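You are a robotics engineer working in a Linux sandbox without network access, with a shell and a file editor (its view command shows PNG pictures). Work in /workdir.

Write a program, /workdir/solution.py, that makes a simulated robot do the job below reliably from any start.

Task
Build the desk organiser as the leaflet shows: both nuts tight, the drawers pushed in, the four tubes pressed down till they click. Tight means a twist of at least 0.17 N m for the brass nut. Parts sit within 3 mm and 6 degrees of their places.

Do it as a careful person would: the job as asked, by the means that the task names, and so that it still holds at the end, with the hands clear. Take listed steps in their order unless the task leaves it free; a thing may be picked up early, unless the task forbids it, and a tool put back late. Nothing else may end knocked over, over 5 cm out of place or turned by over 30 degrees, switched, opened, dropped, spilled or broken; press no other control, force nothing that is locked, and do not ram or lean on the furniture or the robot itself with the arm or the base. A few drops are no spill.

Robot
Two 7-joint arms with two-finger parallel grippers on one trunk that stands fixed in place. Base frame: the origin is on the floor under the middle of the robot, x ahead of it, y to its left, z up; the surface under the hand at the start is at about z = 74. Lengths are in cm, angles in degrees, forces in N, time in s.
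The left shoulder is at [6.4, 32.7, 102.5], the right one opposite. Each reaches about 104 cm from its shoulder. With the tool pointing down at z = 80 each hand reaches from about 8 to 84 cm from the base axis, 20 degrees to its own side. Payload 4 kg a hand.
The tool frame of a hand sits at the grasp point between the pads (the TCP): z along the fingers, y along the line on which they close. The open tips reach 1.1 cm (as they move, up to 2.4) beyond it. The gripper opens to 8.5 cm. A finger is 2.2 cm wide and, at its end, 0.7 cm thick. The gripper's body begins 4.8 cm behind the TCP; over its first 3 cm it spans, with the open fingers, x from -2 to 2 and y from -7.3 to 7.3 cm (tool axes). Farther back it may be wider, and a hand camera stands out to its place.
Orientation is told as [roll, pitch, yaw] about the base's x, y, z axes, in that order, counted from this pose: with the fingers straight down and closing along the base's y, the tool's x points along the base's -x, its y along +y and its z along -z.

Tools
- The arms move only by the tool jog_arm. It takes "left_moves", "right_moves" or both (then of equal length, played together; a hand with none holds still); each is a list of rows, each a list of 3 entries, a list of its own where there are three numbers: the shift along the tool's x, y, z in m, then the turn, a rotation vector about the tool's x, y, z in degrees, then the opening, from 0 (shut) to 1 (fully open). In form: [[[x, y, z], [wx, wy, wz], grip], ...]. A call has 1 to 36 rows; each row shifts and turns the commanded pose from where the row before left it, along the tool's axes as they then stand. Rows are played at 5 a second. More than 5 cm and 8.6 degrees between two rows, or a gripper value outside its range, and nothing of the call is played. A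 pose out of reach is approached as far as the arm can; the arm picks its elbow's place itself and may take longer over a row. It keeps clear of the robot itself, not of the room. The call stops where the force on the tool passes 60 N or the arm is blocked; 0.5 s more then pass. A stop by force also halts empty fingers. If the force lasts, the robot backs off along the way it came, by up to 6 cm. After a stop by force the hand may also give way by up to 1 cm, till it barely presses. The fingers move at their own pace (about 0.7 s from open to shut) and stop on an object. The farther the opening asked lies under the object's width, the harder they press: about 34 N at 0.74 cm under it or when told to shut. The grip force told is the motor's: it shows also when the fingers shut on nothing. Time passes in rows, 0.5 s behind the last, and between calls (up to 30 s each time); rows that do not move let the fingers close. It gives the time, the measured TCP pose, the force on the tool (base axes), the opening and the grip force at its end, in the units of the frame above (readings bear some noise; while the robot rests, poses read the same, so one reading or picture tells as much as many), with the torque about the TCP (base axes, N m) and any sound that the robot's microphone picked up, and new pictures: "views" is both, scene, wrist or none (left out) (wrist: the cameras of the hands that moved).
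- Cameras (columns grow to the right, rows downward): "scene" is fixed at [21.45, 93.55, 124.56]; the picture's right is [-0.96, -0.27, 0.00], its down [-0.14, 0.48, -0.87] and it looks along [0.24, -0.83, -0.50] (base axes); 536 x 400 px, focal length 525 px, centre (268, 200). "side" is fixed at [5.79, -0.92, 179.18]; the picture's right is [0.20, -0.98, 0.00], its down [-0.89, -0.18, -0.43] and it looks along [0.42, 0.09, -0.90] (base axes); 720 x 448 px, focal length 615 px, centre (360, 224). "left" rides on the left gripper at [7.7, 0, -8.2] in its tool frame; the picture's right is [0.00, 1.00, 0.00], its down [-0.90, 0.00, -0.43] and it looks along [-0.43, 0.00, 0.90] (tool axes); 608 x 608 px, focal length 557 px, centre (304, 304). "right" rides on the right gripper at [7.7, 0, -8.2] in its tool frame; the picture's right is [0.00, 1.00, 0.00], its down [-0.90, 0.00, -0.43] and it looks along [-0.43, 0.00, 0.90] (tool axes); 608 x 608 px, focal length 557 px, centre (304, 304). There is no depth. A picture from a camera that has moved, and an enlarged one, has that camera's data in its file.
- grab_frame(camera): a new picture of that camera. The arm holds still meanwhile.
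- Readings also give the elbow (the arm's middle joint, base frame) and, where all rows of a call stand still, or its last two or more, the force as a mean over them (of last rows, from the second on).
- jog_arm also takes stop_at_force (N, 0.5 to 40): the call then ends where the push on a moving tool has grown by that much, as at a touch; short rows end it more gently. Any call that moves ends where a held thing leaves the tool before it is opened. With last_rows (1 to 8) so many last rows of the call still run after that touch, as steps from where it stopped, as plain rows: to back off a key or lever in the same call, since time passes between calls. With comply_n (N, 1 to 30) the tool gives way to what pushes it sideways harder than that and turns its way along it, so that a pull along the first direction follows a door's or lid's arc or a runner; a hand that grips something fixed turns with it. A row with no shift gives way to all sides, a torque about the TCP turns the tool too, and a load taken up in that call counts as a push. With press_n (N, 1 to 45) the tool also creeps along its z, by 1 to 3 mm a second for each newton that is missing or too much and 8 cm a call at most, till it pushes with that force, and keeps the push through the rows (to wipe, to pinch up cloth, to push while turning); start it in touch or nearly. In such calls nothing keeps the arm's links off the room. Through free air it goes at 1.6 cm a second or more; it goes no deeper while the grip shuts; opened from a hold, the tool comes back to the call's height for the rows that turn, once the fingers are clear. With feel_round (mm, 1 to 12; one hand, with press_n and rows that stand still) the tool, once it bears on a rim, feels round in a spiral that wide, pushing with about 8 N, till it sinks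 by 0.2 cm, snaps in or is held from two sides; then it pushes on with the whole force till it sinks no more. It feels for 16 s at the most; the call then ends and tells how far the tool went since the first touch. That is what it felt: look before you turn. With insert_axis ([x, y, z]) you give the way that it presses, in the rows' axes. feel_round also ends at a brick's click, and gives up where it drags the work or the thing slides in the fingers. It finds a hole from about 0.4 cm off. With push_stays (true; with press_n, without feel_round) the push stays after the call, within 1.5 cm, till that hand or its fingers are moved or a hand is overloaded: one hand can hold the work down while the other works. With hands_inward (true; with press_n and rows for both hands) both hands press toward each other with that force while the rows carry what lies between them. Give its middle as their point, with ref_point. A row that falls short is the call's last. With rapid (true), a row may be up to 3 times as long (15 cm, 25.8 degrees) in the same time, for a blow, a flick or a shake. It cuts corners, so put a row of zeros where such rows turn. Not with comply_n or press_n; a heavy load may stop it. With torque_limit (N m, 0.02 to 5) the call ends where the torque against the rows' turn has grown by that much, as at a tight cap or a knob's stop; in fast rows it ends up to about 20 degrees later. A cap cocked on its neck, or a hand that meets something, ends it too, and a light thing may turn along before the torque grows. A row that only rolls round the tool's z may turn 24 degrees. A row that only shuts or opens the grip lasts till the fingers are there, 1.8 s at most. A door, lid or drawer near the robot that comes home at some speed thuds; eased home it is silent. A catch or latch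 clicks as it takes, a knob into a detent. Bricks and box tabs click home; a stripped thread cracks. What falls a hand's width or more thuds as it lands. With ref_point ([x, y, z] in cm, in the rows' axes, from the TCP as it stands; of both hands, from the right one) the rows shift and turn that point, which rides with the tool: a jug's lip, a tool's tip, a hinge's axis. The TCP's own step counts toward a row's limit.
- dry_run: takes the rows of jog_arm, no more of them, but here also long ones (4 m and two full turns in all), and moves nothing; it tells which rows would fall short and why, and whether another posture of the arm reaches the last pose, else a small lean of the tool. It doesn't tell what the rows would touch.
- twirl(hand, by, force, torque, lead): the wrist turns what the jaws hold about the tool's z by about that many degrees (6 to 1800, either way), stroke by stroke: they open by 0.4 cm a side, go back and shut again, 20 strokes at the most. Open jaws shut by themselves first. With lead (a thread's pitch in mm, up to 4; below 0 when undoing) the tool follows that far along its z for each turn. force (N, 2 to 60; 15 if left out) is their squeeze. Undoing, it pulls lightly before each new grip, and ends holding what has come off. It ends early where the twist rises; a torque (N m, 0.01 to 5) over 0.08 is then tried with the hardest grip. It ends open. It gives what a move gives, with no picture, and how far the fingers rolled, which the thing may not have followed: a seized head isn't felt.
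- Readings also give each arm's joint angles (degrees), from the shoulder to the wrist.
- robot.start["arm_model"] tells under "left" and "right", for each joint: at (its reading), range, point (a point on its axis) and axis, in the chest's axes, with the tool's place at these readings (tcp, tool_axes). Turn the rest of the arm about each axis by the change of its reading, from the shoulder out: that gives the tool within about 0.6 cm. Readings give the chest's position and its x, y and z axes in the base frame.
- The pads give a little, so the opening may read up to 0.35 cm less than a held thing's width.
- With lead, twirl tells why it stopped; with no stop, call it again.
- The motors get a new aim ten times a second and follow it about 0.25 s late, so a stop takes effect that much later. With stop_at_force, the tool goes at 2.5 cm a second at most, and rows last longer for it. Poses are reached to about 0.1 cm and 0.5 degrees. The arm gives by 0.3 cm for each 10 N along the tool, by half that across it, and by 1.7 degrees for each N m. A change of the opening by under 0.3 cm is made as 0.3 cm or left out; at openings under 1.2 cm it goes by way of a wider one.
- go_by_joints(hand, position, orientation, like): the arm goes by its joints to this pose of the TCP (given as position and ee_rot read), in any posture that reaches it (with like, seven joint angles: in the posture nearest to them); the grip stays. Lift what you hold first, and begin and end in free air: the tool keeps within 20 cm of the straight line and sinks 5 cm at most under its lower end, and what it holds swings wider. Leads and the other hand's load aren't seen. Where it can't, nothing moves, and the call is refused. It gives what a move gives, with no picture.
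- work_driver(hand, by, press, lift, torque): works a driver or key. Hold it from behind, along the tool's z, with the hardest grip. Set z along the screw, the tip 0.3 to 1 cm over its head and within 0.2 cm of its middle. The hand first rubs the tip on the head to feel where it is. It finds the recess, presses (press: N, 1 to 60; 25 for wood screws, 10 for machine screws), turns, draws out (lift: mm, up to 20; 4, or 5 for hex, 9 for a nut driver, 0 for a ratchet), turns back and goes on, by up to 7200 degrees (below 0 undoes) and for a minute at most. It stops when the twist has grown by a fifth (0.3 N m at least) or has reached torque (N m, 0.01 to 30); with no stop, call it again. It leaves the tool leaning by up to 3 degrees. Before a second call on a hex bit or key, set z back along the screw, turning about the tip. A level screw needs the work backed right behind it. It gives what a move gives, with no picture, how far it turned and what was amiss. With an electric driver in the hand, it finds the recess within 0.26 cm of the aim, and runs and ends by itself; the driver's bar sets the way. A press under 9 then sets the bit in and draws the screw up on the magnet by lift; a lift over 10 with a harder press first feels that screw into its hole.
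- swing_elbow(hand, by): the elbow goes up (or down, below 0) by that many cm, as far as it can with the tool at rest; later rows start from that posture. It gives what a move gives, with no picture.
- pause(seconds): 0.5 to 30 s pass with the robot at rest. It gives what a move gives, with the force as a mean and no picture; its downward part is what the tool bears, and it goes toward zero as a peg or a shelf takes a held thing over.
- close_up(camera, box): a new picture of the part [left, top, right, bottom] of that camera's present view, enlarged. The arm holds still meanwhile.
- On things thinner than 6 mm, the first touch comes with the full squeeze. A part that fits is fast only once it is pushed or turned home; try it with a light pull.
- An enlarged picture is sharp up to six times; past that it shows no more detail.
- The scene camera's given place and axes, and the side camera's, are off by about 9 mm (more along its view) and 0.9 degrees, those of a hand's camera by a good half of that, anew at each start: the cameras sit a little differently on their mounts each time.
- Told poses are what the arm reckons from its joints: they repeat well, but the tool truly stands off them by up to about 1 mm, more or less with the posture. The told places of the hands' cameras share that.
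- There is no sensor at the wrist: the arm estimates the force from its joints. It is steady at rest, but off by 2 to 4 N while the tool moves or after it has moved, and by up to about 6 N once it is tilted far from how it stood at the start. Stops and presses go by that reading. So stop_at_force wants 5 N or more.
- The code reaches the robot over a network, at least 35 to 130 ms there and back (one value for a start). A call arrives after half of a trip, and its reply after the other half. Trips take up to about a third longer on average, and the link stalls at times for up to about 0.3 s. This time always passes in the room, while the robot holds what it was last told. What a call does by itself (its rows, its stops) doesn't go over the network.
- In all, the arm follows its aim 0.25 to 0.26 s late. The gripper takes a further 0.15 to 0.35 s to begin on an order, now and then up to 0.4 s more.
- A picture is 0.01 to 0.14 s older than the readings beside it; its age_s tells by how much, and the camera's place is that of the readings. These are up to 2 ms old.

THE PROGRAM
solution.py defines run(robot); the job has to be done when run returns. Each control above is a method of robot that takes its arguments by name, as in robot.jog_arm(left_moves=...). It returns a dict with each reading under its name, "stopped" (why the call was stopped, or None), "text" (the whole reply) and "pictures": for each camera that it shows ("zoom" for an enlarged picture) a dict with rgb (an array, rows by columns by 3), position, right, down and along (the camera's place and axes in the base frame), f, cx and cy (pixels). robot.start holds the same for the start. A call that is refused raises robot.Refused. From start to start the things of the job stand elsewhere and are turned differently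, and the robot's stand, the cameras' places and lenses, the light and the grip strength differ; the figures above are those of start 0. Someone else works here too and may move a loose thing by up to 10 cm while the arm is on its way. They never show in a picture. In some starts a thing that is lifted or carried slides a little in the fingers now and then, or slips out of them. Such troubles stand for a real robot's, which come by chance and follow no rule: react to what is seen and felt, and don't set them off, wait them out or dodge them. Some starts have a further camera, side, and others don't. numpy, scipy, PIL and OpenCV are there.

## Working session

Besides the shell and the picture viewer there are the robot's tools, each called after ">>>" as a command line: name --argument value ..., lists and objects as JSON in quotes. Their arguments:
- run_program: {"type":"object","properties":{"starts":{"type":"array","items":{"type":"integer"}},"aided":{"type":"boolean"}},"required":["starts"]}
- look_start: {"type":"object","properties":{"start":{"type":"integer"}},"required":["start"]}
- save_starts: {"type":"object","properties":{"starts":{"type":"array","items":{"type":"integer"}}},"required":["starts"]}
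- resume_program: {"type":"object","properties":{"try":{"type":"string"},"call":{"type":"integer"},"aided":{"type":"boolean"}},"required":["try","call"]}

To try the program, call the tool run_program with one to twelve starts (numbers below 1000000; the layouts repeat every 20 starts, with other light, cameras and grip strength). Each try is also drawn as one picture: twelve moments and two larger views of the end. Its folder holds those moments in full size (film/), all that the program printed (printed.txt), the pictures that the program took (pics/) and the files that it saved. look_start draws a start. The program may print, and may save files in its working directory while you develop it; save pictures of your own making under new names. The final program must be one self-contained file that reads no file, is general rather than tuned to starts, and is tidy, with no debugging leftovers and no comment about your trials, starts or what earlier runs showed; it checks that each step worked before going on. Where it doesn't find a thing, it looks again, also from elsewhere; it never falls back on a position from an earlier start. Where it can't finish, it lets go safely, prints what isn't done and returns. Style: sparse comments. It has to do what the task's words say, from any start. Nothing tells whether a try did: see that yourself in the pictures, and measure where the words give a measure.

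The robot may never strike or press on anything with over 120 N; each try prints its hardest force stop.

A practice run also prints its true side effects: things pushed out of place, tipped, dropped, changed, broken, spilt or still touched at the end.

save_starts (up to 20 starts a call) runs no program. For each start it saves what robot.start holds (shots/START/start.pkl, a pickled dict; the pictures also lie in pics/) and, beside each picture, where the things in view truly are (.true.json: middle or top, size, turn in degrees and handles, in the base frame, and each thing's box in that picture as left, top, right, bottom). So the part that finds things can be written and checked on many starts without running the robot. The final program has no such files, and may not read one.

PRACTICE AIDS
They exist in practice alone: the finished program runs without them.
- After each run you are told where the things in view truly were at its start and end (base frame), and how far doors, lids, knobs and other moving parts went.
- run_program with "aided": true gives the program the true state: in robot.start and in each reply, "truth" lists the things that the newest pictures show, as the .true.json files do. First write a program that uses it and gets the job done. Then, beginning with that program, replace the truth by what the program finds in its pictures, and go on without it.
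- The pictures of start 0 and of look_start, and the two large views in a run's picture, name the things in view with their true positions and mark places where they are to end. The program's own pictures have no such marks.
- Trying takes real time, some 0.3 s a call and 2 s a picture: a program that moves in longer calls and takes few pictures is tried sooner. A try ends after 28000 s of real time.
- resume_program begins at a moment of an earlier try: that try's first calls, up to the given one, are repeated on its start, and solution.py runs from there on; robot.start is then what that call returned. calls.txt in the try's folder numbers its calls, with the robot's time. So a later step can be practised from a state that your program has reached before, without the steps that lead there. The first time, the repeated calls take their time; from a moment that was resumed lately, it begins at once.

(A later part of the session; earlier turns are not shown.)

```bash
cd /workdir && wc -l src/*.py && cat src/j_builder.py
```

```text
   138 src/a_math.py
    83 src/b_arm.py
   214 src/c_hand.py
   244 src/d_parts.py
   338 src/e_vision.py
   238 src/f_world.py
   174 src/g_grasps.py
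   192 src/h_eyes.py
   176 src/i_handling.py
   407 src/j_builder.py
  2204 total


PITCH, NUT_GAP, FREE_TURN, SNUG, TIGHT = 0.08, 0.45, 1770, 0.06, 0.25
DRAWER_OUT = 4.6


class Job:
    def __init__(self, name, kind, x, y, z):
        self.name, self.kind, self.seat = name, kind, flat(x, y, z)
        self.thing, self.turned, self.tries, self.presses = None, 0.0, 0, 0
        self.done = self.doubtful = self.checked = self.clicked = False
        # Where the hand lets go of the part.
        self.first = self.seat.shifted({"drawer": -DRAWER_OUT * X, "nut": 0.35 * Z}.get(kind, 0))
        self.entry = {"deck": 1.8, "nut": 0.9, "reel": 1.7}.get(kind, 0.8)
        # From here the part does not hide the places that it goes into.
        self.peek = {"deck": vec(4, 0, 6), "wall": vec(0, -2 if y > 5 else 2, 3.2),
                     "drawer": vec(-6.5, 0, 5)}.get(kind, (self.entry + 2) * Z)


def leaflet_steps():
    return [[Job(f"{side} wall", "wall", 0, y, FLOOR_TOP) for side, y in (("right", -10), ("middle", 0), ("left", 10))],
            [Job("deck", "deck", 0, 0, FLOOR_TOP + WALL_HEIGHT)],
            [Job(f"{side} nut", "nut", *rod, DECK_TOP) for side, rod in zip(("left", "right"), RODS)],
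            [Job(f"{side} drawer", "drawer", -0.5, y, FLOOR_TOP) for side, y in (("left", 5), ("right", -5))],
            [Job(f"{colour} tube", colour, *hole, DECK_TOP) for colour, hole in TUBE_HOLES.items()],
            [Job(f"{side} cheek", "cheek", 0, y, DECK_TOP) for side, y in (("inner", -2.8), ("outer", -5.6))]
            + [Job("divider", "divider", 0, -8.2, DECK_TOP)],
            [Job("reel", "reel", 0, -4.2, DECK_TOP + 3.1)]]


def rolls(tool):
    return [tool @ Pose(R=turn(Z, a)) for a in (85, 0, -85, 0)]


class Builder(Handler):
    def __init__(self, robot):
        super().__init__(robot)
        self.steps = leaflet_steps()
        self.jobs = sum(self.steps, [])

    def build(self):
        self.persist("survey", self.survey)
        self.assemble()

    def assemble(self):
        for _ in range(3):
            for step in self.steps:
                self.take(step)
            self.persist("last look", self.review)
            if all(job.done for job in self.jobs):
                break

    def take(self, step):
        """A part that cannot be got at waits till the others of its step are out of the way."""
        for attempt in range(4):
            if attempt == 2:
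                self.persist("new survey", self.take_stock)
            for job in step:
                if not job.done:
                    with contextlib.suppress(Blocked):
                        self.install(job)
            if all(job.done for job in step):
                return
        raise Trouble("a part cannot be got at")

    def install(self, job):
        def step():
            try:
                if not job.thing:
                    self.build_in(*self.fetch(job), job)
                if not job.checked:
                    self.check(job, self.look_at(self.looker(job.thing.middle), job.thing.middle, 28, 0, -5))
                self.finish(job)
                job.done = True
            finally:
                job.doubtful = True

        self.persist(job.name, step)
        for hand in self.hands:
            hand.shunned.clear()

    def persist(self, name, step):
        trouble = None
        for _ in range(9):
            try:
                if trouble:
                    self.recover(trouble)
                return step()
            except (Trouble, self.robot.Refused) as error:
                print(f"{name}: {error}")
                if isinstance(error, Blocked):
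                    raise
                trouble = error
        raise Trouble(f"{name}: given up")

    def leave(self):
        """Sets down what is still held and takes the hands clear."""
        def clear():
            for hand in self.hands:
                if hand.load:
                    self.put_away(hand)
            for hand in self.hands:
                self.park(hand)

        self.persist("clearing the hands", clear)

    def recover(self, trouble):
        """Backs the hands off and brings the world up to date."""
        lost = []
        for hand in self.hands:
            try:
                hand.call("pause", seconds=0.5)
            except Dropped:
                lost.append((hand.load.kind, hand.pose.p))
                hand.load = None
        for hand in sorted(self.hands, key=lambda h: bool(h.load)):
            if hand.aim.p[2] < 97:
                hand.move(hand.aim.up(3) if hand.load else hand.aim.along(-HOVER))
        if isinstance(trouble, Lost):
            self.find_base()
        for kind, spot in lost:
            self.seek(kind, spot)

    def goal(self, job):
        return self.floor.pose @ (job.first if job.kind == "drawer" else job.seat)

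    def path_of(self, job, place):
        """The poses that the tool passes while it builds the part in."""
        start = place.tool.shifted(self.floor.pose.R @ job.peek)
        if job.kind == "drawer":
            return [start, start.at_height(place.tool.p[2]), place.tool, place.hover]
        return [start, place.tool.up(job.peek[2]), place.tool, *(rolls(place.tool) if job.kind == "nut" else ()), place.hover]

    def fetch(self, job):
        """Gets a part for the job into a hand, in a grasp that it can be built in with."""
        for hand in self.hands:
            if hand.load:
                job.tries += 1
                for place in self.planner.stances(job.kind, [self.goal(job)], hand, hand.grasp, [], 3):
                    start, *later = self.path_of(job, place)
                    if hand.grasp.fine and job.tries % 4 and hand.can_go(start, later, 92):
                        return hand, place
                self.put_away(hand)
        for _ in range(4):
            loose = [t for t in self.world.all(job.kind) if not t.seat] or [self.seek(job.kind)]
            options = []
            for thing in sorted(loose, key=lambda t: norm(t.middle - self.floor.pose.p) + t.pose.tilt):
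                if thing.pose.tilt > 10:
                    self.world.things.remove(thing)
                    thing = self.seek(job.kind, thing.middle)
                options.append((thing, self.planner.picks(thing)))
                for pick, later, meeting, place in self.ways(job, *options[-1]):
                    self.pick(thing, pick, later)
                    if meeting:
                        self.pass_on(*meeting)
                        job.doubtful = True
                    return place.hand, place
            if not any(self.relay(t, picks, lambda then: any(self.ways(job, t, then))) for t, picks in options):
                break
        raise Blocked(f"no way to hold the {job.name} was found")

    def ways(self, job, thing, picks):
        """Plans that take the thing to the job's place, in one hand or passed on to the other."""
        goals = [self.goal(job)]
        for pick, place in self.planner.direct(thing, picks, goals)[:8]:
            later = [pick.tool, pick.tool.up(HOVER), *self.path_of(job, place)]
            if pick.hand.can_go(pick.hover, later, 92):
                yield pick, later, None, place
        if job.kind in ("nut", "reel", "drawer", "deck"):
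            return
        spot = vec(np.clip(self.spare[0], 40, 50), np.clip(self.spare[1], -6, 6), self.world.table + 17)
        places = [s for hand in self.hands for grasp in grasps(job.kind) if grasp.fine
                  for s in self.planner.stances(job.kind, goals, hand, grasp, [thing], 2)]
        for pick in sorted(picks, key=lambda s: s.cost)[:6]:
            for give, take, place in itertools.islice(self.planner.meetings(job.kind, pick, places, spot), 16):
                first, second = [pick.tool, pick.tool.up(HOVER), give.tool, give.hover], [take.tool, *self.path_of(job, place)]
                if pick.hand.can_go(pick.hover, first, 92) and take.hand.can_go(take.hover, second, 92):
                    yield pick, first, (give, take, second), place

    def aim(self, hand, job, view, doubt=0.0):
        """Finds the organiser and the held part in a picture; gives the tool's pose with the part at its place."""
        job.doubtful |= self.feel_hold(hand, view, doubt)
        self.fix_base(view)
        return self.tool_for(job, hand, hand.pose @ hand.held)

    def tool_for(self, job, hand, near):
        return nearest_likeness(job.kind, self.goal(job), near) @ hand.held.inv

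    def build_in(self, hand, place, job):
        if job.kind == "drawer":
            return self.slide_in(hand, place, job)
        force, rest = {"nut": (6, 0.68), "reel": (6, 0.25)}.get(job.kind, (14, 0.36))
        self.go(hand, self.tool_for(job, hand, place.pose).shifted(self.floor.pose.R @ job.peek), self.path_of(job, place)[1:])
        goal = self.aim(hand, job, hand.look())
        hand.move(goal.up(job.peek[2]), goal.up(job.entry + 1.2))
        if job.doubtful and job.kind != "nut":
            self.look_at_hold(hand, self.goal(job).p + 2 * Z)
            goal = self.tool_for(job, hand, hand.pose @ hand.held)
        corners = hand.held @ hand.load.shape.corners
        heights = (goal @ corners)[:, 2]
        hand.settle(goal.up(job.entry + 0.4), corners[heights < heights.min() + 0.7])
        clicks = hand.clicks
        for radius in (0, 0.15, 0.25, 0.35):
            if radius:
                hand.wiggle(radius, min(force / 30, hand.aim.p[2] - goal.p[2]))
            hand.touch(goal.up(-0.3), force)
            if hand.pose.p[2] - goal.p[2] < rest or hand.clicks > clicks:
                break
        else:
            raise Trouble(f"the {job.kind} does not go into its place")
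        if job.kind in TUBE_LENGTHS:
            if hand.clicks == clicks:
                hand.touch(hand.aim.up(-3), 28, 0.15)
            job.clicked = hand.clicks > clicks
        self.enter(job, hand)
        if job.kind == "nut":
            self.twirl(hand, job, 360, SNUG)
        else:
            self.let_go(hand)
        self.check(job, hand.look())

    def enter(self, job, hand):
        """Counts the held part as built in."""
        job.thing, job.turned, job.checked = self.put_off(hand), 0.0, False
        job.thing.seat = job.first
        self.move_base(self.floor.pose)

    def slide_in(self, hand, place, job):
        """Enters the drawer under the other hand's camera; the organiser is too light to stop a wrong push."""
        def out(by, rise=0.14):
            return goal.shifted(self.floor.pose.R @ vec(-by, 0, rise))

        goal = self.tool_for(job, hand, place.pose)
        self.go(hand, out(6.5, 5), self.path_of(job, place)[1:])
        watcher = self.watch(hand, self.goal(job) @ vec(-2, 0, 3), 45)
        goal = self.aim(hand, job, watcher.look(), 0.1)
        hand.move(out(6.5, 5), out(5.6, 0.6))
        for _ in range(2):
            goal = self.aim(hand, job, watcher.look(), 0.1)
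            hand.settle(out(5.4), hand.held @ hand.load.shape.corners, self.floor.pose.R[:, 0])
        base = self.floor.pose
        try:
            for by in (3.4, 0):
                hand.touch(out(by), 8, 0.3)
                self.fix_base(watcher.look())
                if norm(hand.pose.p - out(by).p) > 0.5 or norm(self.floor.pose @ job.seat.p - base @ job.seat.p) > 0.3:
                    raise Trouble("the drawer does not go into its bay")
        except Trouble:
            hand.move(out(6.5))
            raise
        self.enter(job, hand)
        job.checked = True
        self.let_go(hand)

    def measure(self, job, thing, view, slack=2.0):
        """The part's fit in the picture, and its pose counted from its place."""
        others = [(t.shape, t.pose, -0.025) for t in self.world.things if t.seat and t is not thing] + self.in_the_way()
        fit = self.world.fit(job.kind, thing.pose, [view], [t for t in self.world.things if t.seat] + [thing], others, slack=slack)
        return fit, nearest_likeness(job.kind, (self.floor.pose @ job.seat).inv @ fit.pose, Pose())

    def check(self, job, view):
        """Looks whether the part that was let go sits at its place."""
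        self.fix_base(view)
        fit, off = self.measure(job, job.thing, view)
        miss = norm(off.p + job.seat.p - job.first.p)
        job.checked = job.clicked or (fit.support > 0.55 and miss < (0.45 if job.kind == "nut" else 0.25) and off.tilt < 4)
        if not job.checked:
            job.thing.seat, job.thing.pose, job.thing = None, fit.pose, None
            raise Trouble(f"the {job.kind} does not sit at its place")

    def finish(self, job):
        if job.kind == "drawer":
            self.push_home(job)
        elif job.kind in TUBE_LENGTHS and not job.clicked:
            self.press_down(job)
        elif job.kind == "nut":
            # A nut that bears on the deck alone levers its other end up, so both stop short of it at first.
            while job.turned < FREE_TURN:
                self.screw(job, min(720, FREE_TURN + 6 - job.turned), SNUG)
            other = next(j for j in self.jobs if j.kind == "nut" and j is not job)
            for nut, torque in ((job, SNUG), (other, TIGHT), (job, TIGHT), (other, TIGHT)) if other.thing else ():
                # A weak grip slips before the full twist; the lesser ones still leave a margin.
                if not any(self.screw(nut, 640, share * torque) for share in (1, 1, 0.9, 0.82)):
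                    raise Trouble(f"the {nut.name} does not get tight")

    def twirl(self, hand, job, by, torque):
        """Screws a nut on; tells whether the twist rose to the torque."""
        text = hand.call("twirl", by=by, force=20, torque=torque, lead=10 * PITCH)["text"]
        rolled = re.search(r"fingers rolled: (-?[\d.]+)", text)
        job.turned += float(rolled.group(1)) if rolled else by
        hand.opening = hand.width if hand.width > 3 else 0.0
        hand.set_opening(grasps("nut")[0].opening)
        hand.move(hand.aim.along(-3.5))
        if "nothing" in text:
            raise Trouble("the fingers lost the nut")
        return "rose to the torque" in text

    def come_to(self, job, choice, then):
        """Brings a hand over a part that is built in, ready for one of these grasps."""
        options = [s for hand in self.hands for grasp in choice
                   for s in self.planner.stances(job.kind, [job.thing.pose], hand, grasp, [job.thing], 5)]
        for stance in sorted(options, key=lambda s: s.cost + s.hand.aim.gap(s.tool)[0] / 30):
            later = [stance.tool, *then(stance.tool)]
            if stance.hand.can_go(stance.hover, later, 92):
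                stance.hand.set_opening(stance.grasp.opening)
                self.go(stance.hand, stance.tool.along(-3.5), later)
                return stance
        raise Trouble(f"no hand reaches the {job.name}")

    def press_down(self, job):
        """Takes hold of a tube that stands in its hole and presses it home."""
        stance = self.come_to(job, [g for g in grasps(job.kind) if g.fine], lambda tool: [tool.up(-1)])
        hand, clicks = stance.hand, stance.hand.clicks
        self.fix_base(hand.look())
        self.grip(hand, job.thing, stance.grasp, Pose(job.thing.pose.p, stance.pose.R))
        hand.load = None
        hand.touch(hand.aim.up(-3), 38, 0.15)
        self.let_go(hand)
        job.clicked, job.presses = hand.clicks > clicks, job.presses + 1
        if not job.clicked and job.presses < 3:
            raise Trouble("no click was heard")

    def screw(self, job, by, torque):
        """Turns a nut that is on its rod."""
        nut = job.thing
        nut.seat = job.seat.up(max(NUT_GAP - PITCH * job.turned / 360, 0))
        self.move_base(self.floor.pose)
        stance = self.come_to(job, grasps("nut")[:6], rolls)
        hand = stance.hand
        view = hand.look()
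        self.fix_base(view)
        fit, off = self.measure(job, nut, view)
        if fit.support < 0.55 or norm(off.p[:2]) > 0.3:
            self.world.things.remove(nut)
            job.thing = None
            raise Trouble("the nut is not on its rod")
        if off.p[2] - (nut.seat.p - job.seat.p)[2] > 0.22:
            job.turned -= 360
        tool = stance.tool.shifted(nut.pose.p - stance.pose.p)
        hand.settle(tool.along(-1.6))
        hand.touch(tool, 8, 0.4)
        if hand.pose.gap(tool)[0] > 0.3:
            raise Trouble("the fingers met something on their way to the nut")
        return self.twirl(hand, job, by, torque) and off.p[2] < 0.35

    def push_home(self, job):
        """Pushes the drawer in by its knob with the fingertips."""
        drawer = job.thing

        def pushing(out, pitch):
            R = tool_pose(KNOB, self.floor.pose.yaw, pitch).R
            return Pose(self.floor.pose @ job.seat @ (KNOB - vec(out, 0, 0.25)) - R @ vec(-1.1, 0, tip_reach(0)), R)

        def cost(option):
            hand, pitch = option
            room = self.world.room(gripper(0), pushing(0, pitch), [drawer])
            return hand.strain(pushing(0, pitch)) + hand.aim.gap(pushing(0, pitch))[0] / 15 + 10 * max(0.6 - room, 0)

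        hand, pitch = min(itertools.product(self.hands, (-4, -15, -30)), key=cost)
        hand.set_opening(0)
        out = job.seat.p[0] - drawer.seat.p[0]
        self.go(hand, pushing(out + 1.5, pitch), [pushing(0, pitch)])
        for beyond in (0.15, 0.3):
            hand.touch(pushing(-beyond, pitch), 8, 0.25)
            hand.move(pushing(2, pitch), pushing(4, pitch).up(14))
            view = hand.look()
            drawer.seat = job.seat
            self.move_base(self.floor.pose)
            self.fix_base(view)
            fit, off = self.measure(job, drawer, view, 0.1)
            if fit.support > 0.55 and fit.marks > 0 and norm(off.p[1:]) < 0.3 and off.p[0] > -0.15:
                return
            hand.move(pushing(2, pitch))
        raise Trouble("the drawer does not go in")

    def review(self):
        """Looks whether the parts that only rest in the organiser are still at their places."""
        middle = self.floor.pose @ vec(-2, -2, 6)
        hand, amiss = self.looker(middle), [job for job in self.jobs if job.kind in ("drawer", "cheek", "divider", "reel")]
        for yaw in (0, 25, -25):
            view = self.look_at(hand, middle, 35, yaw)
            self.fix_base(view)
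            for job in list(amiss):
                fit, off = self.measure(job, job.thing, view, 0.3)
                if fit.count < 20 or (fit.support > 0.5 and norm(off.p) < 0.3):
                    amiss.remove(job)
            if not amiss:
                return
        for job in amiss:
            print(f"{job.name}: no longer at its place")
            job.done = False
            if job.kind == "drawer":
                job.thing.seat = job.first
            else:
                self.world.things.remove(job.thing)
                job.thing = None


def run(robot):
    builder = Builder(robot)
    for step in (builder.build, builder.leave):
        try:
            step()
        except Trouble as error:
            print(error)
    left = [job.name for job in builder.jobs if not job.done or (job.kind in TUBE_LENGTHS and not job.clicked)]
    print("Not done: " + ", ".join(left) if left else "The organiser is built.")
```

```bash
cd /workdir && cat src/i_handling.py
```

```text
class Handler(Eyes):
    """Taking parts, passing them from hand to hand and setting them down."""

    def __init__(self, robot):
        super().__init__(robot)
        self.planner = Planner(self.world, self.hands)

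    def confirm(self, thing, pose, views):
        """Finds the thing near that pose in close pictures."""
        world, kind, spot = self.world, thing.kind, (pose @ thing.shape.middle)[:2]
        fit = world.refit(kind, pose, views, [thing])
        if fit.support < 0.75:
            fit = max(fit, world.refit(kind, pose, views[-1:], [thing]), key=lambda f: f.support)
        best = world.right_way_round(kind, fit, [thing])
        for other in world.find(kind, views[-1:], spot - 3, spot + 3, [thing], loose=True) if best.support < 0.8 else ():
            if other.support > max(best.support + 0.12, 0.7) and other.count > 0.6 * best.count / len(best.views):
                best = other
        if best.support < 0.55 or best.colour < 0.4:
            world.things.remove(thing)
            self.seek(kind, thing.middle)
            raise Trouble(f"the {kind} is not where it was")
        thing.pose = best.pose
        same = nearest_likeness(kind, best.pose, pose)
        if best is not fit and (same.gap(pose)[0] > 0.8 or same.gap(pose)[1] > 10):
            raise Trouble(f"the {kind} lies otherwise than it seemed")
        return same

    def pick(self, thing, stance, later):
        hand, grasp = stance.hand, stance.grasp
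        hand.set_opening(grasp.opening)
        self.go(hand, stance.hover, later)
        views = [hand.look()]
        pose = self.confirm(thing, stance.pose, views)
        hand.move((pose @ grasp.tool).along(-3.0))
        views.append(hand.look())
        pose = self.confirm(thing, pose, views)
        self.grip(hand, thing, grasp, pose)
        self.world.things.remove(thing)
        hand.move(hand.aim.up(1.5), step=0.5)

    def grip(self, hand, thing, grasp, pose):
        tool = pose @ grasp.tool
        hand.move(tool.along(-2.6))
        hand.touch(tool, 8, 0.5)
        if hand.pose.gap(tool)[0] > 0.3:
            raise Trouble(f"the fingers met something on their way to the {thing.kind}")
        hand.set_opening(0)
        if abs(hand.width - grasp.width) > 0.3:
            hand.set_opening(grasp.opening)
            raise Trouble(f"the fingers missed the {thing.kind}")
        held = hand.pose.inv @ pose
        R = aligning(held.R @ grasp.tool.R[:, 1], Y) @ held.R
        hand.load, hand.grasp, hand.held = thing, grasp, Pose(held @ grasp.point * (1, 0, 1) - R @ grasp.point, R)

    def put_off(self, hand):
        """Enters the held part among the things on the table."""
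        thing, hand.load = hand.load, None
        thing.pose = hand.pose @ hand.held
        self.world.things.append(thing)
        return thing

    def let_go(self, hand):
        hand.set_opening(hand.grasp.opening)
        hand.move(hand.aim.along(-HOVER))

    def feel_hold(self, hand, view, doubt=0.0):
        """Finds how the part sits in the fingers; tells whether it has slid or turned between the pads."""
        own = norm(view.tool.p - hand.pose.p) < 1
        tool = view.tool if own else hand.pose
        shape, pose, point = hand.load.shape, tool @ hand.held, hand.grasp.point
        blockers = [] if own else self.in_the_way(loads=False) + self.world.blockers()

        def fitted(start, down, swing):
            about = np.eye(6)
            about[:3, 3:] = -np.radians(np.cross(np.eye(3), point))
            turns = (0.7, swing, 0.5) if own or doubt else (0.3, swing, 0.15)
            prior = spread(vec(0.1, 0.06, down) + doubt, turns, (tool.inv @ start).R.T)
            if hand.load.kind in ROUND:
                prior[3:, 3:] += 10 * np.outer(ROUND[hand.load.kind], ROUND[hand.load.kind])
            return Fit(shape, start, [view], about.T @ prior @ about, blockers, 0.25 + doubt)

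        stayed = fitted(pose, 0.07, 1.5)
        fits = [fitted(p, 0.25, 4) for p in slides(view, shape, pose, point, tool, blockers)]
        fits = [f for f in fits if f.support > stayed.support + 0.06
                and (not own or (f.pose @ point - pose @ point) @ tool.R[:, 2] > -0.06)]
        fit = max(fits, key=lambda f: f.support, default=stayed)
        if fit.support < 0.5 or (hand.load.kind == "drawer" and fit.marks < -0.5):
            raise Trouble(f"the {hand.load.kind} is not made out in the fingers")
        hand.held = tool.inv @ fit.pose
        return fit is not stayed

    def look_at_hold(self, hand, target):
        """Lets the other hand's camera see the held part from the side, with the organiser as the mark."""
        square_on = hand.sign * (heading(hand.aim.R[:, 1]) - self.floor.pose.yaw)
        view, base = self.watch(hand, target, np.clip(wrap(square_on - 55, 180) + 55, 20, 75)).look(), self.floor.pose
        self.fix_base(view)
        shift = base @ self.floor.pose.inv
        if norm(shift @ target - target) < 0.4:
            view.tool, view.camera = shift @ view.tool, shift @ view.camera
            self.move_base(base)
            self.feel_hold(hand, view)
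        else:
            self.feel_hold(hand, view, 0.1)

    def pass_on(self, give, take, later):
        giver, taker = give.hand, take.hand
        thing = giver.load
        self.go(giver, give.tool, [give.hover])
        self.feel_hold(giver, giver.look())
        taker.set_opening(take.grasp.opening)
        pose = giver.pose @ giver.held @ give.pose.inv @ take.pose
        self.go(taker, (pose @ take.grasp.tool).along(-HOVER - 4), later, alone=False)
        views = []
        for back in (HOVER + 4, HOVER - 1, 3.0):
            taker.move((pose @ take.grasp.tool).along(-back))
            views.append(taker.look())
        fit = self.world.fit(thing.kind, pose, views, extra=self.in_the_way(loads=False), reach=0.3, slack=0.6)
        self.grip(taker, thing, take.grasp, fit.pose if fit.support > 0.65 else pose)
        giver.load = None
        giver.set_opening(give.grasp.opening)
        giver.move(giver.aim.along(-HOVER - 3))

    def set_down(self, hand, place):
        self.go(hand, place.tool.up(3), [place.tool, place.hover])
        with contextlib.suppress(Trouble):
            self.feel_hold(hand, hand.look())
        below = (place.pose @ hand.load.shape.corners)[:, 2].min()
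        low = min((hand.aim @ hand.held @ hand.load.shape.corners)[:, 2].min() - below,
                  (hand.aim @ gripper(hand.width).corners)[:, 2].min() - self.world.table - 0.05)
        hand.touch(hand.aim.up(-low), 7, 0.3)
        self.put_off(hand)
        self.let_go(hand)

    def free_spots(self, thing, near):
        """Places on the bare table with room for the thing and the fingers, nearest first."""
        spots = sorted(grid((-6, -12), (4, 12), 2) + near[:2], key=lambda s: norm((s - near[:2]) * (2, 1)))
        points = np.vstack([circle(r * (thing.shape.radius + 2), n=16) for r in (0.3, 0.65, 1)])
        return [s for s in spots if all(clearance(t.shape.prisms, t.pose.inv @ lifted(points + s, self.world.table + 0.6)).min() > 0.5
                                        for t in self.world.things if t is not thing)]

    def layings(self, thing):
        """For each way to rest, from upright on, poses on the free table: in front of the organiser, or close by."""
        spots = self.free_spots(thing, self.spare)[:2] + [s for s in self.free_spots(thing, thing.middle)[:1]
                                                          if norm(s - thing.middle[:2]) < 5]
        for rest in sorted((r[0] for r in RESTS[thing.kind] if not r[3]), key=lambda r: r.tilt):
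            yield [flat(*spot, self.world.table, yaw) @ rest for spot in spots
                   for yaw in (range(0, 360, 45) if rest.tilt or thing.kind != "nut" else (0,))]

    def put_away(self, hand):
        """Sets the held part down where it came from or on the free table."""
        thing = hand.load
        pose = hand.aim @ hand.held
        low = (pose @ thing.shape.corners)[:, 2].min() - self.world.table
        as_held = [Pose((*spot, pose.p[2] - low), pose.R) for spot in self.free_spots(thing, self.spare)[:3]]
        for goals in [[thing.pose], *self.layings(thing), as_held]:
            for place in self.planner.stances(thing.kind, goals, hand, hand.grasp, []):
                return self.set_down(hand, place)
        raise Trouble(f"there is no place to set the {thing.kind} down")

    def relay(self, thing, picks, suits):
        """Sets a part down on the free table in a pose that suits, or from which it can be turned nearer to upright."""
        rests = list(self.layings(thing))
        for goals in rests:
            pairs = [pair for goal in goals for pair in self.planner.direct(thing, picks, [goal], fine=False)[:2]]
            for pick, place in sorted(pairs, key=lambda p: p[0].cost + p[1].cost + p[0].pose.gap(p[1].pose)[0] / 10)[:24]:
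                later = [pick.tool, pick.tool.up(HOVER), place.tool.up(HOVER), place.tool, place.hover]
                if pick.hand.can_go(pick.hover, later, 92):
                    then, tilt = self.planner.picks(thing, place.pose), place.pose.tilt
                    ahead = [p for poses in rests for p in poses[::3] if p.tilt + 20 < tilt < thing.pose.tilt + 20]
                    if suits(then) or self.planner.direct(thing, then, ahead, fine=False):
                        self.pick(thing, pick, later)
                        self.set_down(pick.hand, place)
                        return True
        return False
```

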